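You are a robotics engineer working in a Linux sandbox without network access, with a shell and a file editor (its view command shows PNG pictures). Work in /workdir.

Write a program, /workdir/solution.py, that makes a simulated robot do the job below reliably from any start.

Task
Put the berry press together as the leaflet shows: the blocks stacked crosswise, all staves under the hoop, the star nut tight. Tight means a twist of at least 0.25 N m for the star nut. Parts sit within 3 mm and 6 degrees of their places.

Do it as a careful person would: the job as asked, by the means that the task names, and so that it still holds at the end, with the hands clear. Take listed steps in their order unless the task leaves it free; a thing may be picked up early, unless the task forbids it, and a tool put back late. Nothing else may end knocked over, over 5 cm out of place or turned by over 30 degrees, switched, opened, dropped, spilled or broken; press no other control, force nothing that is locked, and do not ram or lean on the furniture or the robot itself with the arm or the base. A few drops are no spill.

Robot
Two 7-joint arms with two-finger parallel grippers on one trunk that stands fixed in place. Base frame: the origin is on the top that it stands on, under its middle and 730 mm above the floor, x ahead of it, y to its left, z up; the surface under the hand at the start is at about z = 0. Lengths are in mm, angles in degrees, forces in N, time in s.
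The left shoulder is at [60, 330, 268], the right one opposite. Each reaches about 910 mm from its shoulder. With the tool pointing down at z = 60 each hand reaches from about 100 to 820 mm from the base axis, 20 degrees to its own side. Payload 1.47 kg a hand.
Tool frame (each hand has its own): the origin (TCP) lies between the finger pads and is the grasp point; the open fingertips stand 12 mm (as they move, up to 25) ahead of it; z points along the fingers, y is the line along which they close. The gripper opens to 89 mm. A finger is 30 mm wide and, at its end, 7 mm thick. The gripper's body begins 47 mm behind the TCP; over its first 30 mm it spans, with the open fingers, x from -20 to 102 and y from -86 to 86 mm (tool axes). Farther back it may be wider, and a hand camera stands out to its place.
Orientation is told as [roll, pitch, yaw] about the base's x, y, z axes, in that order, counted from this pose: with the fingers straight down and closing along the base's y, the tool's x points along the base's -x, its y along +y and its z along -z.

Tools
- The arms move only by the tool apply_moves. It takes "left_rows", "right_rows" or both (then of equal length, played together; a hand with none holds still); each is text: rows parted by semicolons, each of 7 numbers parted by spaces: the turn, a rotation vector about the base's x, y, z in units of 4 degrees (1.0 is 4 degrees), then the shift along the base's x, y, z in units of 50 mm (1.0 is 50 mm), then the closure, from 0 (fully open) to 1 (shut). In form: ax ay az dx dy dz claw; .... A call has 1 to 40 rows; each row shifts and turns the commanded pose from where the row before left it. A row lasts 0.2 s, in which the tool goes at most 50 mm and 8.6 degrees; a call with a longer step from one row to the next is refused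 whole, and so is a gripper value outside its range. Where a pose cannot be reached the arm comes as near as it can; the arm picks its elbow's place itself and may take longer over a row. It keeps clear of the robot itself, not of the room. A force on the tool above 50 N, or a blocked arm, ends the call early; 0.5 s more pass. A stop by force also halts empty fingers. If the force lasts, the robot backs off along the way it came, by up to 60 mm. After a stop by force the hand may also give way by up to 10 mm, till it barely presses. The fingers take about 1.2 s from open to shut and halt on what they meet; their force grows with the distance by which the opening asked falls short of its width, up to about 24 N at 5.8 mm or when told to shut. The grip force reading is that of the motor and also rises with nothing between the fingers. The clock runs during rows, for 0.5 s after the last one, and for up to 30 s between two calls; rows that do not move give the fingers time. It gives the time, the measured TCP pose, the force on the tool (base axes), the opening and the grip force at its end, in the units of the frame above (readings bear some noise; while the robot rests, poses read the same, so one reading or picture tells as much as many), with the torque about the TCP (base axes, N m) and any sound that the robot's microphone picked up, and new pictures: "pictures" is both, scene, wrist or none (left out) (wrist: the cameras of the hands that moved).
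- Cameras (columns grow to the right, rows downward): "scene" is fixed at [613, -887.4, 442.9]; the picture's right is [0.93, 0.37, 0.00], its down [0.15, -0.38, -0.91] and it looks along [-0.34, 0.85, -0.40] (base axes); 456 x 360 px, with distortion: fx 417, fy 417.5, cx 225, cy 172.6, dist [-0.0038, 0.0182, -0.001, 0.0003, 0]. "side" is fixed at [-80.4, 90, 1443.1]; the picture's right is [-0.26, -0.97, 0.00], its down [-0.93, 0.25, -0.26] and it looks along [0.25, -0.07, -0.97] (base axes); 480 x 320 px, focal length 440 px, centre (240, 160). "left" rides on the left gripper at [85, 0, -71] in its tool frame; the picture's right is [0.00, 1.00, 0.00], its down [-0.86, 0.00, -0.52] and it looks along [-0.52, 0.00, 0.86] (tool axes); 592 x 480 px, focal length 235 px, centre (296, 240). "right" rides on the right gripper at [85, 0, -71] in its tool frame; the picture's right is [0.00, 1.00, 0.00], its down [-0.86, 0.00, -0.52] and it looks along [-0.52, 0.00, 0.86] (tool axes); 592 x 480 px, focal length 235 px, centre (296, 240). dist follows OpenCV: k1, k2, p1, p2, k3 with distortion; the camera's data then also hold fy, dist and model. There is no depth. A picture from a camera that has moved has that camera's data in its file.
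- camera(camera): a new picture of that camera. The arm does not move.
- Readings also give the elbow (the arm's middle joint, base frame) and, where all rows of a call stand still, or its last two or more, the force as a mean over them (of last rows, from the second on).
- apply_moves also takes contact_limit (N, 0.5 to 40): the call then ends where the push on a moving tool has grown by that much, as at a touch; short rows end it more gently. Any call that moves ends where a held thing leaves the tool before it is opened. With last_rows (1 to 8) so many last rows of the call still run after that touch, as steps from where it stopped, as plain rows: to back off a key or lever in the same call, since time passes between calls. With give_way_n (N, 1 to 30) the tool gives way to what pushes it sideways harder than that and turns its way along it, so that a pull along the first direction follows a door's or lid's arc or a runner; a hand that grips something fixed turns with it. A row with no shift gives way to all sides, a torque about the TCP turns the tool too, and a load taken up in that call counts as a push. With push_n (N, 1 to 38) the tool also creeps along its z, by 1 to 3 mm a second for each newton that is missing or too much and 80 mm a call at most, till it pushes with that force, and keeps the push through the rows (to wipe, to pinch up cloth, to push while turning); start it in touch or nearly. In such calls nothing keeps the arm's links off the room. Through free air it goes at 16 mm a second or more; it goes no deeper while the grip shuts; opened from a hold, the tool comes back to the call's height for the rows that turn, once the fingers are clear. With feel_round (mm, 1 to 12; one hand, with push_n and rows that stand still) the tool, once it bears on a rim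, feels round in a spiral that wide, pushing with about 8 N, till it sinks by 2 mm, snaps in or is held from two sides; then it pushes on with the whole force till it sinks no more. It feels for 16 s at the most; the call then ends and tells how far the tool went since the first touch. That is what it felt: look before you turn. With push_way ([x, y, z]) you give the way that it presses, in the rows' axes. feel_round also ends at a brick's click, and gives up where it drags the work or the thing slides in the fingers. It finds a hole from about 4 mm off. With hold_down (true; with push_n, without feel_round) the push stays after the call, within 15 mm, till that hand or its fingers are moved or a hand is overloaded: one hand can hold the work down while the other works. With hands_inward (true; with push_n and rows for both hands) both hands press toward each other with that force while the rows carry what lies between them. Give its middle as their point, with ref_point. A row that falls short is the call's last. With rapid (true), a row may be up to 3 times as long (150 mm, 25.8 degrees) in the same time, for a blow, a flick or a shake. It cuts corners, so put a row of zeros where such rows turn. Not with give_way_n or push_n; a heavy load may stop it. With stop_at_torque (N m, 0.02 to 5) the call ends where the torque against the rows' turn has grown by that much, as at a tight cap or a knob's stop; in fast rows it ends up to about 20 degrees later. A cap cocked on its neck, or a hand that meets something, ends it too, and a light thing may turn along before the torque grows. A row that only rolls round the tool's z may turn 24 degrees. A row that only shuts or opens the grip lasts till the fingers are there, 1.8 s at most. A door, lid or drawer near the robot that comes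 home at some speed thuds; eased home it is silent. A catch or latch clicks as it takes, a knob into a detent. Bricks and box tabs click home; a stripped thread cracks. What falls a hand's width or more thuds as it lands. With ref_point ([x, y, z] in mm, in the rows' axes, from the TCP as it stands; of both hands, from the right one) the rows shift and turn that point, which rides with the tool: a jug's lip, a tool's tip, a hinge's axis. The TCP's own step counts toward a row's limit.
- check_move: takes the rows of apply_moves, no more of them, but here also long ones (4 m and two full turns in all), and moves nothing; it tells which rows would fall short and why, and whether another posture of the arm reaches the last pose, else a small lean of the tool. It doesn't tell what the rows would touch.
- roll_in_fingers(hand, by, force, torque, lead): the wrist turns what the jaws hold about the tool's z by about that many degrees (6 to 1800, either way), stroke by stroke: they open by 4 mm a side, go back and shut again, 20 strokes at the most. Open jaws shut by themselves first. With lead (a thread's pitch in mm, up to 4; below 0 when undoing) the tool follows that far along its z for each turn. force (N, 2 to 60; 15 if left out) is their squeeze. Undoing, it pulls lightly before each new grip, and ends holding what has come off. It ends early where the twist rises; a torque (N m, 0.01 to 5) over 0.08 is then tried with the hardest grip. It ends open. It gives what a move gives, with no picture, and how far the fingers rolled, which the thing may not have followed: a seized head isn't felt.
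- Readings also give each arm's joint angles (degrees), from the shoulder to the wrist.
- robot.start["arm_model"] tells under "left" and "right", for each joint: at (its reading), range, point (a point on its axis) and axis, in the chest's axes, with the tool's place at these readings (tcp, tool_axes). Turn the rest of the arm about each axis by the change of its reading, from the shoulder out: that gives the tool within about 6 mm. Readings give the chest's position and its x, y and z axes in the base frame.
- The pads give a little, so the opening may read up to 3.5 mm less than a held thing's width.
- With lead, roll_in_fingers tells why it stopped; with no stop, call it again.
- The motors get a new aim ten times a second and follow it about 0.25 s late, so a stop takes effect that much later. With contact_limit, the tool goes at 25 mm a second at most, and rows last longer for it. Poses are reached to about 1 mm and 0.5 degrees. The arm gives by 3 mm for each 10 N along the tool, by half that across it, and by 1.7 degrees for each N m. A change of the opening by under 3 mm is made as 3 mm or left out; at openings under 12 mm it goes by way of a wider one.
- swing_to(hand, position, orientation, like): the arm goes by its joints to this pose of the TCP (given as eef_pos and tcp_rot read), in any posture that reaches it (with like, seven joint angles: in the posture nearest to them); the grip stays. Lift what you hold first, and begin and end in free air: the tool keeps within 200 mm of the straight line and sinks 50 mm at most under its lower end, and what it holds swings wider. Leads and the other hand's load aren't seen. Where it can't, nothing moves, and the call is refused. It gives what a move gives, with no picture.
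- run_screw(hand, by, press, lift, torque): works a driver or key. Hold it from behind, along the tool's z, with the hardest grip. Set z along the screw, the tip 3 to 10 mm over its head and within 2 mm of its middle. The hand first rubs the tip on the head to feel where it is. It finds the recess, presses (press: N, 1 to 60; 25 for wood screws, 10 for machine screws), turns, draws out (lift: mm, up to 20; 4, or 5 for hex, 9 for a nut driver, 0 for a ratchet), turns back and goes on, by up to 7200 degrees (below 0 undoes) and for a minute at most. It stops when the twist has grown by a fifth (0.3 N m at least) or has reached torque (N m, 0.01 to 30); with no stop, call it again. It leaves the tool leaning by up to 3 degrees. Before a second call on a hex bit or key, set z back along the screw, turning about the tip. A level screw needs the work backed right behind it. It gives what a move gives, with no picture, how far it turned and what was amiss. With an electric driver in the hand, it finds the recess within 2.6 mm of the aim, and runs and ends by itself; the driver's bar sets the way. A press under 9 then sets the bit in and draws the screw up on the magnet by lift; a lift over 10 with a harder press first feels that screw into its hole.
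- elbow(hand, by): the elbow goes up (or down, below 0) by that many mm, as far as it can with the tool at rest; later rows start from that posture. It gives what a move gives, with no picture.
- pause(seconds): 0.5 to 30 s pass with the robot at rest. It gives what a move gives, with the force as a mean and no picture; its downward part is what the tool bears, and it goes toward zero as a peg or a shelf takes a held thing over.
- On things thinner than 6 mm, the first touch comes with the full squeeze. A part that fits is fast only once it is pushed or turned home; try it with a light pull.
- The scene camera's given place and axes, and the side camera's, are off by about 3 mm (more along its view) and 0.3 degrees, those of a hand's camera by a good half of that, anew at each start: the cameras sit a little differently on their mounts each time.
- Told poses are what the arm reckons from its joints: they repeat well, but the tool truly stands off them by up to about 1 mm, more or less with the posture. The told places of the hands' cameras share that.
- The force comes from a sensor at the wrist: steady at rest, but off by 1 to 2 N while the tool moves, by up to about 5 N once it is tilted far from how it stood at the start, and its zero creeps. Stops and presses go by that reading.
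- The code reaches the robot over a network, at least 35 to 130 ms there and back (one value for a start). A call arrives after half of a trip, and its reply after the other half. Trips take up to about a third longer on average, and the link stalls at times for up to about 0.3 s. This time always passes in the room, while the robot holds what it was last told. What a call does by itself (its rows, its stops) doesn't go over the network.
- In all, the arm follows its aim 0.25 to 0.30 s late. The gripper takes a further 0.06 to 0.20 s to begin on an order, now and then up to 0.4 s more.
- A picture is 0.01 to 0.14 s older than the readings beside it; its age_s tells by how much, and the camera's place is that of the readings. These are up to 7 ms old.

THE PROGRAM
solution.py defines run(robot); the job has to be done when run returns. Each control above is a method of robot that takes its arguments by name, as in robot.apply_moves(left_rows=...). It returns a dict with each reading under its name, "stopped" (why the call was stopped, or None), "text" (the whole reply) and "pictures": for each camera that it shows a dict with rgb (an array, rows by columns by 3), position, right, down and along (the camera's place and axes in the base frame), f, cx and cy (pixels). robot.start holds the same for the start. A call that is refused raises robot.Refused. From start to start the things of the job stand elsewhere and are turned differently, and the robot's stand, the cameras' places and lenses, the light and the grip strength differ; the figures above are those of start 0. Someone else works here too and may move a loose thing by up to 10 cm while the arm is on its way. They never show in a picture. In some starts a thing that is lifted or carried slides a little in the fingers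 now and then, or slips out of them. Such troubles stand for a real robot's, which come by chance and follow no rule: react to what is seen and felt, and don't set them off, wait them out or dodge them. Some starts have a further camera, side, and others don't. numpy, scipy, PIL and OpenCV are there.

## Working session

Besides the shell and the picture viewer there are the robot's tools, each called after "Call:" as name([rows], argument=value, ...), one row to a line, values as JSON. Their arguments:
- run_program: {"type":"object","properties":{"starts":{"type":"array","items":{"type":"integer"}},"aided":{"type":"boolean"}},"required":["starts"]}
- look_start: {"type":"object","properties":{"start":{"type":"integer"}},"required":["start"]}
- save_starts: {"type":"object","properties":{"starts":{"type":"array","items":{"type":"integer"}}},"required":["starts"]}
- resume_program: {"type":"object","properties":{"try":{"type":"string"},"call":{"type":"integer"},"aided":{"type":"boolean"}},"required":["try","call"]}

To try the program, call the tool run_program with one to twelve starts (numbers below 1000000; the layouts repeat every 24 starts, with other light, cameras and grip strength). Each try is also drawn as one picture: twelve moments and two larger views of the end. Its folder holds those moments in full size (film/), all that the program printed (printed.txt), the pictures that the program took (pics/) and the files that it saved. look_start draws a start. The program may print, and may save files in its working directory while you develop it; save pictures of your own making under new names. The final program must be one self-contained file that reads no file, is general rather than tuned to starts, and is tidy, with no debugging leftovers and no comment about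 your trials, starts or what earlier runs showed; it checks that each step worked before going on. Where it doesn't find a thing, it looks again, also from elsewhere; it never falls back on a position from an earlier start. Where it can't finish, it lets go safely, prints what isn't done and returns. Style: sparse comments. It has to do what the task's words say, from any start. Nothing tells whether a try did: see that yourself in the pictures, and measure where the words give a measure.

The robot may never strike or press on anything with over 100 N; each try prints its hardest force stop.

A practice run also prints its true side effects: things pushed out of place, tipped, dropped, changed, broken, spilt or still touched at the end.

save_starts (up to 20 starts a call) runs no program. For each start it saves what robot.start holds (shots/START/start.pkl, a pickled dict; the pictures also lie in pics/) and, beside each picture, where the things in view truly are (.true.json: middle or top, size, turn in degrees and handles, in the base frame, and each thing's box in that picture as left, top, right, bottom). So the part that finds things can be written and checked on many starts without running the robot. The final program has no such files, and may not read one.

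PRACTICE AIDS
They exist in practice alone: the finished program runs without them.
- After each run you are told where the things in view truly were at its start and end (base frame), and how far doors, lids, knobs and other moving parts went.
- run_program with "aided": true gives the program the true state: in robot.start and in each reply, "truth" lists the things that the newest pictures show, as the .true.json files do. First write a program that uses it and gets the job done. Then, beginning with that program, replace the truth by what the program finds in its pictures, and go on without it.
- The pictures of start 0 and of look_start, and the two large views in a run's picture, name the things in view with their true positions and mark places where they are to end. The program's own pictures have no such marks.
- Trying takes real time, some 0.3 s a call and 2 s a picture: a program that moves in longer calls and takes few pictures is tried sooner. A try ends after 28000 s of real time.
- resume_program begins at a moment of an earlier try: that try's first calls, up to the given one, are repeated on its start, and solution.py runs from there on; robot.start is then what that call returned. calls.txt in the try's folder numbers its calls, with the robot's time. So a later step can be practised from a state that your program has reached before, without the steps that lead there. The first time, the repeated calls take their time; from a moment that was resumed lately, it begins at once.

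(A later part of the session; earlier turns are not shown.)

```bash
cd /workdir && ls && wc -l src/*.py && cat solution.py
```

```text
__pycache__
_built.py
brief
bundle.npy
crop.py
data
dev.py
ed.py
fallback_1.py.txt
harness.py
kin0.py
lg
lib0.py
m1.py
m2.py
m3.py
m4.py
m5.py
meas.py
memlog.sh
mont.py
offs.pkl
par.sh
pics
rl.py
runs
shots
showv.py
solution.py
src
start0
t1.py
t2.py
t_audit.py
t_cmp.py
t_col.py
t_crops.py
t_false.py
t_find.py
t_gap.py
t_load.py
t_mem.py
t_nut.py
t_nut2.py
t_nut3.py
t_nut4.py
t_nut5.py
t_nut6.py
t_plan.py
t_probe.py
t_real.py
t_refine.py
t_rest.py
t_single.py
t_slips.py
t_survey.py
t_tmp.py
t_top.py
t_trace.py
truth.py
v
vt.py
xp.py
   110 src/a_base.py
   199 src/b_arm.py
   211 src/c_shapes.py
   293 src/d_vision.py
   256 src/e_search.py
   457 src/f_plan.py
   107 src/g_scene.py
    87 src/h_pilot.py
   288 src/i_watch.py
   330 src/j_job.py
  2338 total
exec(open('/workdir/harness.py').read())
ST['limit']=9; ST['back']=4; ST['noroll']=True
def plan(r):
    k=int(os.getcwd().split('start')[-1])%3
    return [{19:4},{18:2,19:3},{0:1,7:1,19:3}][k]
inject_way(plan)
def run(robot): main(robot)
```

```bash
cd /workdir && cat src/e_search.py
```

```text
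# ---------------------------------------------------------------- finding things

def edge_lines(views, region, top):
    """Straight edges in space, from pairs of views and borne out by the others."""
    low, high = np.r_[region[0], -6], np.r_[region[1], top]
    eyes = np.array([view.pose.t for view in views])
    lines, owners = [], []
    for a, view in enumerate(views):
        rays = view.segments
        apart = norm(eyes - eyes[a])
        for b in [b for b in np.argsort(apart) if apart[b] > 40][:7]:
            other = views[b].segments
            planes = unit(np.cross(other[:, 0], other[:, 1]))
            depth = (planes @ (eyes[b] - eyes[a])) / (rays @ planes.T + 1e-9)
            height = eyes[a, 2] + depth * rays[:, :, 2:]
            crossing = np.abs(unit(np.cross(rays[:, 0], rays[:, 1])) @ planes.T) < 0.985
            i, j = np.nonzero(((height > low[2]) & (height < top) & (depth > 0)).all(1) & crossing)
            ends = eyes[a] + depth[i, :, j][..., None] * rays[i]
            first, last = unit(other[j, 0]), unit(other[j, 1])
            place = np.einsum('nkj,nj->nk', unit(ends - eyes[b]) - first[:, None], last - first)
            place /= norm(last - first)[:, None] ** 2
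            shared = np.minimum(place.max(1), 1) - np.maximum(place.min(1), 0)
            keep = (shared > 0.6 * np.maximum(np.ptp(place, axis=1), 1)) & ((ends > low) & (ends < high)).all((1, 2))
            keep &= norm(ends[:, 0] - ends[:, 1]) > 35
            lines.append(ends[keep])
            owners.append(a * 10000 + i[keep])
    lines, owners = np.concatenate(lines + [np.empty((0, 2, 3))]), np.concatenate(owners + [[]])
    way = lines[:, 1] - lines[:, 0]
    points = lines[:, :1] + np.linspace(0.08, 0.92, 8)[:, None] * way[:, None]
    total, seen = support(views, points.reshape(-1, 3), np.repeat(unit(way), 8, 0))
    score = total.reshape(-1, 8).sum(1) / (seen.reshape(-1, 8).sum(1) + 8)
    order = np.argsort(-score)
    order = order[np.sort(np.unique(owners[order], return_index=True)[1])]
    kept = np.empty((0, 2, 3))
    for line in lines[order[score[order] > 0.3]]:
        if not (np.minimum(norm(kept - line).max(1), norm(kept - line[::-1]).max(1)) < 5).any():
            kept = np.r_[kept, [line]]
    return kept


def box_seeds(views, shape, lines, ceiling):
    """For each line, the best pose of a box that has it as a long edge."""
    long_axis = int(shape.half.argmax())
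    axes = np.roll(np.eye(3), -long_axis, 1)
    length, wide, thick = shape.half @ axes
    lengths = norm(lines[:, 1] - lines[:, 0])
    t, R, owners = [], [], []
    for k in np.flatnonzero((lengths > 0.9 * length) & (lengths < 2.2 * length)):
        start, end = lines[k]
        d = unit(end - start)
        u = unit(np.cross(d, EZ if abs(d[2]) < 0.9 else EX))
        across = polar(1, np.arange(0, 360, 10)) @ np.array([u, np.cross(d, u), d])
        frames = np.stack([np.tile(d, (36, 1)), across, np.cross(d, across)], 2)
        middles = [(start + end) / 2] if lengths[k] > 2 * length - 8 else [start + d * length, end - d * length]
        for middle, side in itertools.product(middles, (-1, 1)):
            centres = middle + frames @ vec(0, wide, side * thick)
            lowest = centres[:, 2] - np.abs(frames[:, 2]) @ (length, wide, thick)
            rests = (lowest > -6) & (lowest < ceiling)
            t.append(centres[rests])
            R.append(frames[rests] @ axes.T)
            owners.append(np.full(rests.sum(), k))
    if not t:
        return []
    t, R, owners = np.concatenate(t), np.concatenate(R), np.concatenate(owners)
    scores = rough_scores(views, shape, t, R, stride=5)
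    order = np.argsort(-scores)
    order = order[np.sort(np.unique(owners[order], return_index=True)[1])]
    return [Thing(shape, Pose(t[k], R[k]), scores[k]) for k in order]


def board_seeds(views, lines):
    seeds = []
    for start, end in lines:
        uphill = unit(end - start) * np.sign(end[2] - start[2])
        if abs(90 - angle(uphill, EZ) - BOARD_SLOPE) < 6 and norm(end - start) > 60:
            R = turn(EZ, heading(uphill) - 90) @ turn(EX, BOARD_SLOPE)
            foot = start + uphill * (3 - start[2]) / uphill[2]
            seeds += [Pose(foot + R @ (BOARD.half * (side, 1, -1)), R) for side in (-1, 1)]
    scores = rough_scores(views, BOARD, np.array([p.t for p in seeds]), np.array([p.R for p in seeds]))
    return [Thing(BOARD, pose, score) for pose, score in zip(seeds, scores)]


class Planes:
    """Evidence for level edges at given heights, on a grid over a region."""

    CELL, WAYS = 2.5, 8

    def __init__(self, views, region):
        self.views, self.maps = views, {}
        xs, ys = (np.arange(a, b, self.CELL) for a, b in zip(*region))
        self.grid = np.stack(np.broadcast_arrays(xs[:, None], ys, 0.0), -1)

    def at(self, z):
        if z not in self.maps:
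            points = self.grid.reshape(-1, 3) + z * EZ
            ways = polar(1, np.arange(self.WAYS) * 180 / self.WAYS)
            sums = [support(self.views, points, np.tile(way, (len(points), 1))) for way in ways]
            self.maps[z] = np.reshape([total / (seen + 0.7) for total, seen in sums], (-1, *self.grid.shape[:2]))
        return self.maps[z]

    def seeds(self, shape, R, z, yaws, count):
        """The best poses of the shape, turned by R and then by each yaw, with its top outline at z."""
        points, tangents = shape.points @ R.T, shape.tangents @ R.T
        level = np.abs(tangents[:, 2]) < 0.1
        heights, numbers = np.unique(points[level, 2].round() + 1e-3, return_counts=True)
        top = heights[np.argmax(numbers + heights * 0.1)]
        pick = np.flatnonzero(level & (np.abs(points[:, 2] - top) < 3))
        pick = pick[::1 + len(pick) // 60]
        rim = int(norm(points[pick, :2]).max() / self.CELL) + 2
        evidence = np.pad(self.at(z), ((0, 0), (rim, rim), (rim, rim)))
        rows, columns = self.grid.shape[:2]
        best, best_yaw = np.zeros((2, rows, columns), np.float32)
        for yaw in yaws:
            cells = np.rint(points[pick] @ turn(EZ, yaw).T / self.CELL).astype(int) + rim
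            ways = np.rint((heading(tangents[pick].T) + yaw) * self.WAYS / 180).astype(int) % self.WAYS
            score = sum(evidence[k, i:i + rows, j:j + columns] for (i, j, _), k in zip(cells, ways)) / len(pick)
            best_yaw[score > best] = yaw
            best = np.maximum(best, score)
        i, j = np.nonzero((best == cv2.dilate(best, np.ones((7, 7)))) & (best > 0.15))
        peaks = [(i[k], j[k]) for k in np.argsort(-best[i, j])[:count]]
        return [Thing(shape, Pose(self.grid[peak] + (z - top) * EZ, turn(EZ, best_yaw[peak]) @ R), best[peak])
                for peak in peaks]


def usual_rests(shape):
    """Turn, height of the top outline and yaws to try, for the ways in which the shape usually lies."""
    upright, half_turn = np.eye(3), np.arange(0, 180, 7.5)
    return {PRESS: [(upright, 50, np.arange(0, 36, 6))],
            UNDERLAY: [(upright, 8, np.arange(-10, 11))],
            RACK: [(upright, 26, np.arange(0, 180, 3))],
            STRAINER: [(upright, 8, [0])],
            DISC: [(upright, 16, [0]), (upright, 8, [0])],
            HOOP: [(upright, 26, [0]), (upright, 16, [0])],
            NUT: [(upright, 50, np.arange(0, 60, 10))],
            PLATE: [(upright, z, np.arange(0, 360, 7.5)) for z in (16, 26)],
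            BLOCK: [(R, 26, half_turn) for R in (upright, turn(EX, 90))],
            STAVE: [(upright, 104, half_turn), (turn(EX, 90), 16, half_turn)]}[shape]


def odd_rests(shape):
    tilts = {NUT: (0, 75, 90, 180), STRAINER: (0, 15, 155), HOOP: (0, 15, 180), DISC: (0, 20, 90), PLATE: (0, 15)}
    rolls = (0, 30) if shape is NUT else (0,)
    return [turn(EY, tilt) @ turn(EZ, roll) for tilt in tilts.get(shape, ()) for roll in rolls]


def overlap(a, b, depth=4.0):
    """Whether two things would have to pass through each other."""
    if UNDERLAY in (a.shape, b.shape):
        return a.shape is b.shape
    if norm(a.middle - b.middle) > a.shape.radius + b.shape.radius:
        return False
    both_upright = abs(a.pose.R[2, 2] * b.pose.R[2, 2]) > 0.95
    if both_upright and {a.shape, b.shape} in ({RACK, STAVE}, {PRESS, STAVE}, {HOOP, STAVE}):
        return False
    for first, second in ((a, b), (b, a)):
        points = second.pose.local(first.pose(first.shape.core))
        if any((box_distance(points - middle, half) < 3 - depth).any() for middle, half in second.shape.solids):
            return True
    return a.shape is b.shape and norm(a.middle - b.middle) < 9


def alike(a, b):
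    return norm(a.middle - b.middle) < 7 and (np.abs(np.sum(a.pose.R * b.pose.R, 0)) > 0.95).all()


def polish(thing, views, others):
    """Tries the poses next to this one in which a box matches nearly as well."""
    k = int(thing.shape.half.argmax())
    along, wide, thick = np.roll(np.eye(3), -k, 0)
    rolls = [Pose(R=turn(along, by)) for by in (90, 25, -25)]
    shifts = [Pose(by * way) for by in (-5, 5) for way in (along, wide, thick)]
    for change in rolls + shifts:
        rival = Thing(thing.shape, thing.pose @ change)
        fit(rival, views, [o for o in others if o is not thing], spans=(5, 4, 3, 2, 2))
        if rival.score > thing.score + 0.01 and rival.skin[:, 2].min() > -5:
            thing.pose, thing.score = rival.pose, rival.score


class Search:
    """Looks for things in a region that these views show, where they rest about as high as one of the floors."""

    def __init__(self, views, region, floors=(0,), convincing=None):
        self.views, self.region, self.floors, self.convincing = views, region, floors, convincing or {}
        self.planes, self.ceiling = Planes(views, region), max(floors) + 45

    def rests(self, thing):
        return thing.shape is UNDERLAY or -5 < thing.skin[:, 2].min() < self.ceiling

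    def lines(self):
        return edge_lines(self.views, self.region, 290)

    def seeds(self, shape):
        if shape is BOARD:
            return board_seeds(self.views, self.lines)
        seeds = [seed for R, z, yaws in usual_rests(shape) for floor in self.floors
                 for seed in self.planes.seeds(shape, R, z + floor, yaws, 20 * shape.count)]
        if shape in (BLOCK, STAVE):
            low_lines = self.lines[self.lines[:, :, 2].max(1) < self.ceiling + 90]
            seeds += box_seeds(self.views, shape, low_lines, self.ceiling)
        return seeds

    def stray_seeds(self, shape, known, floor):
        """Poses, lying any way round, where edges of all directions gather that no known thing accounts for."""
        grid, width = self.planes.grid, 0.55 * shape.radius / Planes.CELL
        taken = np.concatenate([t.pose(t.shape.points) if t.shape is UNDERLAY else t.skin for t in known])
        vacant = cKDTree(taken[:, :2]).query(grid[..., :2])[0] > (0 if floor else 10)
        busy = np.min([cv2.GaussianBlur(edges * vacant, (0, 0), width) for edges in self.planes.at(floor + 20)], 0)
        i, j = np.nonzero(busy == cv2.dilate(busy, np.ones((17, 17))))
        turns = np.array([turn(EZ, yaw) @ R for R in odd_rests(shape) for yaw in range(0, 360, 15)])
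        centres = -turns @ shape.middle
        centres[:, 2] = floor + 4 - (turns[:, 2] @ shape.skin.T).min(1)
        steps = vec(*itertools.product(range(-16, 17, 4), range(-16, 17, 4), [0]))
        seeds = []
        for k in np.argsort(-busy[i, j])[:15]:
            spot = grid[i[k], j[k]]
            views = sorted((v for v in self.views if v.shows(spot[None])[0]), key=lambda v: norm(v.pose.t - spot))[:4]
            t, R = (spot + steps[:, None] + centres).reshape(-1, 3), np.tile(turns, (len(steps), 1, 1))
            scores = rough_scores(views, shape, t, R, 1 + len(shape.points) // 70)
            seeds += [Thing(shape, Pose(t[n], R[n]), scores[n]) for n in np.argsort(-scores)[:12]]
        return seeds

    def choose(self, seeds, count, known):
        """The best matches, count at the most, that leave room for the known things and each other."""
        tried, found = [], []
        for seed in sorted(seeds, key=lambda thing: -thing.score):
            if len(tried) >= 10 + 12 * count or seed.score < 0.25:
                break
            crowd = [other for other in tried if norm(seed.middle - other.middle) < 20]
            novel = len(crowd) < 4 and not any(alike(seed, other) for other in crowd)
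            if novel and not any(overlap(seed, other, 6) for other in known):
                tried.append(seed)
        for thing in tried:
            fit(thing, self.views, known, LEVEL if thing.shape in (PRESS, UNDERLAY) else ANY)
        tried = [t for t in tried if t.shape is BOARD or (t.pose.t[:2] == np.clip(t.pose.t[:2], *self.region)).all()]
        while len(found) < count:
            tried = [t for t in tried
                     if t.score > 0.2 and self.rests(t) and not any(overlap(t, other) for other in found[-1:] or known)]
            for thing in tried:
                if found and norm(thing.pose.t - found[-1].pose.t) < 150:
                    rate(thing, self.views, known + found)
            best = max(tried, key=lambda thing: thing.score, default=None)
            if best is not None and best.shape in (BLOCK, STAVE):
                polish(best, self.views, known + found)
            if best is None or best.score < self.convincing.get(best.shape, best.shape.convincing):
                break
            found.append(best)
        return found

    def find(self, shape, count, known, hints=()):
        hinted = [Thing(shape, hint.pose, 1.0) for hint in hints if hint.shape is shape]
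        found = self.choose(self.seeds(shape) + hinted, count, known)
        if len(found) < count and odd_rests(shape):
            seeds = [seed for floor in self.floors for seed in self.stray_seeds(shape, known + found, floor)]
            found += self.choose(seeds, count - len(found), known + found)
        return found
```

```bash
cd /workdir && cat src/a_base.py src/b_arm.py
```

```text
"""Assembles the berry press as its leaflet shows, guided by the hand cameras and the wrist force."""
import collections
import contextlib
import functools
import itertools

import cv2
import numpy as np
from scipy.spatial import cKDTree
from scipy.spatial.transform import Rotation

HANDS = ('left', 'right')
EX, EY, EZ = np.eye(3)
DOWN = np.diag([-1.0, 1.0, -1.0])


class Trouble(Exception):
    """A step did not work out."""


class Lost(Trouble):
    """Things are not where, or as, they were thought to be."""

    def __init__(self, things):
        names = ', '.join(thing.shape.name for thing in things)
        super().__init__(f'could not make out or take hold of: {names or "a part"}')
        self.things = things


# ---------------------------------------------------------------- geometry

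def vec(*values):
    return np.array(values, float)


def norm(v):
    return np.linalg.norm(v, axis=-1)


def unit(v):
    return v / (norm(v)[..., None] + 1e-12)


def turn(axis, degrees):
    return Rotation.from_rotvec(unit(np.asarray(axis, float)) * np.radians(degrees)).as_matrix()


def rotvec(R):
    return Rotation.from_matrix(R).as_rotvec(degrees=True)


def from_rotvec(degrees):
    return Rotation.from_rotvec(degrees, degrees=True).as_matrix()


def angle(a, b):
    return np.degrees(np.arccos(np.clip(unit(a) @ unit(b), -1, 1)))


def heading(v):
    return np.degrees(np.arctan2(v[1], v[0]))


def polar(radius, degrees, z=0.0):
    a = np.radians(degrees)
    return np.stack(np.broadcast_arrays(radius * np.cos(a), radius * np.sin(a), z), -1)


class Pose:
    def __init__(self, t=(0, 0, 0), R=np.eye(3)):
        self.t = np.array(t, float)
        self.R = np.array(R, float)

    def __call__(self, points):
        return np.asarray(points, float) @ self.R.T + self.t

    def __matmul__(self, other):
        return Pose(self(other.t), self.R @ other.R)

    def local(self, points):
        return (np.asarray(points, float) - self.t) @ self.R

    def inv(self):
        return Pose(-self.t @ self.R, self.R.T)

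    def shifted(self, by):
        return Pose(self.t + by, self.R)

    def turned(self, R, about):
        return Pose(about + R @ (self.t - about), R @ self.R)

    def toward(self, other, share):
        step = from_rotvec(rotvec(other.R @ self.R.T) * share)
        return Pose(self.t + (other.t - self.t) * share, step @ self.R)

    def gap(self, other):
        return norm(other.t - self.t), norm(rotvec(other.R @ self.R.T))


def flat(x, y, z, yaw=0.0):
    return Pose((x, y, z), turn(EZ, yaw))


def hand_down(yaw, pitch=0.0):
    return turn(EZ, yaw) @ turn(EY, pitch) @ DOWN


def box_distance(points, half):
    d = np.abs(points) - half
    return norm(np.maximum(d, 0)) + np.minimum(d.max(-1), 0)
# ---------------------------------------------------------------- arms

FULL_OPENING = 89.0
LINK_RADIUS, SELF_GAP = 55.0, 58.0
SPHERE = np.concatenate([polar(np.cos(a), np.arange(0, 360, 24), np.sin(a)) for a in np.linspace(-1.2, 1.2, 7)])
CAMERA = vec(85, 0, -71)


def reach(opening):
    """How far the fingertips stand ahead of the TCP."""
    return np.sqrt(55.0 ** 2 - (opening / 2 - 9) ** 2) - 30


def hand_at(tip, R, opening):
    return Pose(tip - R[:, 2] * reach(opening), R)


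class Chain:
    """Kinematics of one arm, for many postures at once."""

    def __init__(self, start, name):
        model = start['arm_model'][name]
        chest = Pose(start['chest position'], np.transpose(start['chest axes']))
        self.home = vec(*model['at'])
        self.limits = np.array(model['range'], float)
        self.points = chest(model['point'])
        self.axes = unit(np.array(model['axis'], float) @ chest.R.T)
        self.skew = np.cross(np.eye(3), self.axes[:, None, :])
        tool_axes = Rotation.from_matrix(chest.R @ np.transpose(model['tool_axes'])).as_matrix()
        self.tool = Pose(chest(model['tcp']), tool_axes)

    def forward(self, joints):
        a = np.radians(joints - self.home)[..., None, None]
        turns = np.eye(3) + np.sin(a) * self.skew + (1 - np.cos(a)) * (self.skew @ self.skew)
        R, t = np.tile(np.eye(3), (len(joints), 1, 1)), np.zeros((len(joints), 3))
        points, axes = np.empty((2, len(joints), 7, 3))
        for i in range(7):
            points[:, i], axes[:, i] = R @ self.points[i] + t, R @ self.axes[i]
            R = R @ turns[:, i]
            t = points[:, i] - R @ self.points[i]
        return R @ self.tool.t + t, R @ self.tool.R, points, axes

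    def pose(self, joints):
        t, R, _, _ = self.forward(joints[None])
        return Pose(t[0], R[0])

    def solve(self, poses, seed=None, margin=4.0):
        """Elbow-up postures for these tool poses, a margin off the joints' ends, and whether each is reached."""
        goal_t, goal_R = np.array([p.t for p in poses]), np.array([p.R for p in poses])
        if seed is None:
            joints = np.tile(vec(0, -10, 0, 115, 0, 70, 0), (len(poses), 1))
            to_wrist = goal_t - 200 * goal_R[:, :, 2] - self.points[0]
            for i, wanted in ((0, to_wrist), (6, goal_R[:, :, 0] + 0.5 * goal_R[:, :, 2])):
                t, R, _, axes = self.forward(joints)
                now = R[:, :, 0] if i else t - self.points[0]
                joints[:, i] += np.sign(axes[:, i, 2]) * (heading(wanted.T) - heading(now.T))
                joints[:, i] = (joints[:, i] + 180) % 360 - 180
        else:
            joints = np.broadcast_to(seed, (len(poses), 7)).astype(float)
        for step in range(40):
            t, R, points, axes = self.forward(joints)
            error = np.c_[(goal_t - t) / 300, np.radians(rotvec(goal_R @ R.transpose(0, 2, 1)))]
            J = np.concatenate([np.cross(axes, t[:, None] - points) / 300, axes], 2)
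            unwinding = joints[:, 6:] * np.sum(J[:, 6] * error, 1, keepdims=True) < 0
            J[:, 6] *= unwinding | (np.abs(joints[:, 6:]) < self.limits[6, 1] - margin - 1)
            inverse = J @ np.linalg.inv(J.transpose(0, 2, 1) @ J + 3e-4 * np.eye(6))
            change = np.degrees(inverse @ error[..., None])
            if seed is None and step < 25:
                wish = -joints * vec(0, 0, 0.5, 0, 0.1, 0, 0)
                change += (np.eye(7) - inverse @ J.transpose(0, 2, 1)) @ wish[..., None]
            size = np.abs(change).max(1)
            joints += change[..., 0] * np.minimum(1, 20 / (size + 1e-9))
            joints = np.clip(joints, self.limits[:, 0] + margin, self.limits[:, 1] - margin)
            if size.max() < 0.02:
                break
        return joints, norm(error) < 0.004


def links(points):
    """Middles of the balls that fill an arm, from the shoulder out."""
    joints = points[:, [1, 2, 3, 5, 6]]
    return np.hstack([np.linspace(joints[:, k], joints[:, k + 1], n, axis=1) for k, n in enumerate((8, 2, 9, 3))])


class Arm:
    def __init__(self, robot, name):
        self.robot, self.name = robot, name
        self.side = 1 if name == 'left' else -1
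        self.chain, self.mount = Chain(robot.start, name), Mount()
        self.claw, self.width = 0.0, 0.0
        self.load = self.hold = self.taken = None
        self.shunned = []
        self.home = Pose((270, 470 * self.side, 350), hand_down(-80 * self.side))
        self.home_joints = self.chain.solve([self.home])[0][0]
        balls = links(self.chain.forward(self.home_joints[None])[2])[0]
        balls = np.r_[balls, balls[:1] - np.outer((40, 80, 120), EZ)]
        self.home_skin = np.r_[(balls[:, None] + (LINK_RADIUS + SELF_GAP) * SPHERE).reshape(-1, 3),
                               self.home(hand_corners(FULL_OPENING).reshape(-1, 3))]
        self.read(robot.start)
        self.aim = self.pose

    def read(self, reply):
        def value(key):
            return np.array(reply[f'{self.name}_{key}'], float)

        turned = Rotation.from_euler('xyz', value('tcp_rot'), degrees=True).as_matrix()
        self.pose = Pose(value('eef_pos'), turned @ DOWN)
        self.joints, self.opening = value('joint angles'), float(value('opening'))
        self.force, self.stopped = value('wrist_force'), reply.get('stopped')
        if self.load:
            self.load.pose = self.pose @ self.hold
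        return reply

    @property
    def carried(self):
        return self.hold(self.load.shape.skin) if self.load else np.empty((0, 3))

    @property
    def empty(self):
        return self.opening < self.width - 5

    @contextlib.contextmanager
    def trying(self, hand):
        """A hand pose that leads to trouble is not planned again."""
        try:
            yield
        except Trouble:
            if not (self.load and self.empty):
                self.shunned.append(hand)
            raise

    def shuns(self, hand):
        return any(np.less(hand.gap(bad), (11, 20)).all() for bad in self.shunned)

    def rows(self, poses):
        steps = [np.r_[rotvec(b.R @ a.R.T) / 4, (b.t - a.t) / 50, self.claw] for a, b in zip(poses, poses[1:])]
        return {f'{self.name}_rows': ';'.join(' '.join(f'{v:.5f}' for v in step) for step in steps)}

    def move(self, *path, pace=30.0, rest=0, **options):
        """Goes straight through these poses, at so many mm a row; true if nothing stopped the arm."""
        poses = [self.aim]
        for goal, step in zip(path, np.broadcast_to(pace, len(path))):
            start = poses[-1]
            distance, degrees = start.gap(goal)
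            count = int(max(1, np.ceil(distance / step), np.ceil(degrees / min(8, 1 + step / 4))))
            poses += [start.toward(goal, (k + 1) / count) for k in range(count)]
        poses += poses[-1:] * rest
        for first in range(0, len(poses) - 1, 40):
            part = poses[first:first + 41]
            self.read(self.robot.apply_moves(**self.rows(part), **options))
            self.aim = self.pose if 'push_n' in options else part[-1]
            if self.stopped:
                passed = [a.toward(b, share) for a, b in zip(part, part[1:]) for share in np.linspace(0, 1, 11)]
                nearest = min(passed, key=lambda pose: sum(pose.gap(self.pose)))
                self.aim = nearest if nearest.gap(self.pose)[0] < 4 else self.pose
                return False
        return True

    def shift(self, by, **options):
        return self.move(self.aim.shifted(by), **options)

    def go(self, *path, **options):
        """A move through free air that has to arrive."""
        if not self.move(*path, **options) or max(self.pose.gap(path[-1])) > 3:
            self.aim = self.pose
            raise Trouble(f'the {self.name} hand did not get through')

    def reaches(self, *path):
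        return 'every row is in reach' in self.robot.check_move(**self.rows([self.aim, *path]))['text']

    def set_opening(self, opening):
        """The fingers go there with the next move."""
        self.claw = float(np.clip(1 - opening / FULL_OPENING, 0, 1))

    def grip(self, opening):
        self.set_opening(opening)
        self.move(rest=1)

    def swing(self, pose, joints):
        angles = Rotation.from_matrix(pose.R @ DOWN).as_euler('xyz', degrees=True)
        try:
            self.read(self.robot.swing_to(hand=self.name, position=pose.t.tolist(), orientation=angles.tolist(),
                                          like=joints.tolist()))
        except self.robot.Refused:
            return False
        self.aim = pose
        if self.stopped or max(self.pose.gap(pose)) > 4:
            self.aim = self.pose
            raise Trouble(f'the {self.name} arm was stopped on its way')
        return True

    def roll(self, by, **options):
        self.read(self.robot.roll_in_fingers(hand=self.name, by=by, force=20, **options))
        self.aim = self.pose
        self.set_opening(self.opening)

    def look(self):
        picture = self.robot.camera(camera=self.name)['pictures'][self.name]
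        return View(picture, self.mount, self.pose, self.opening)
```

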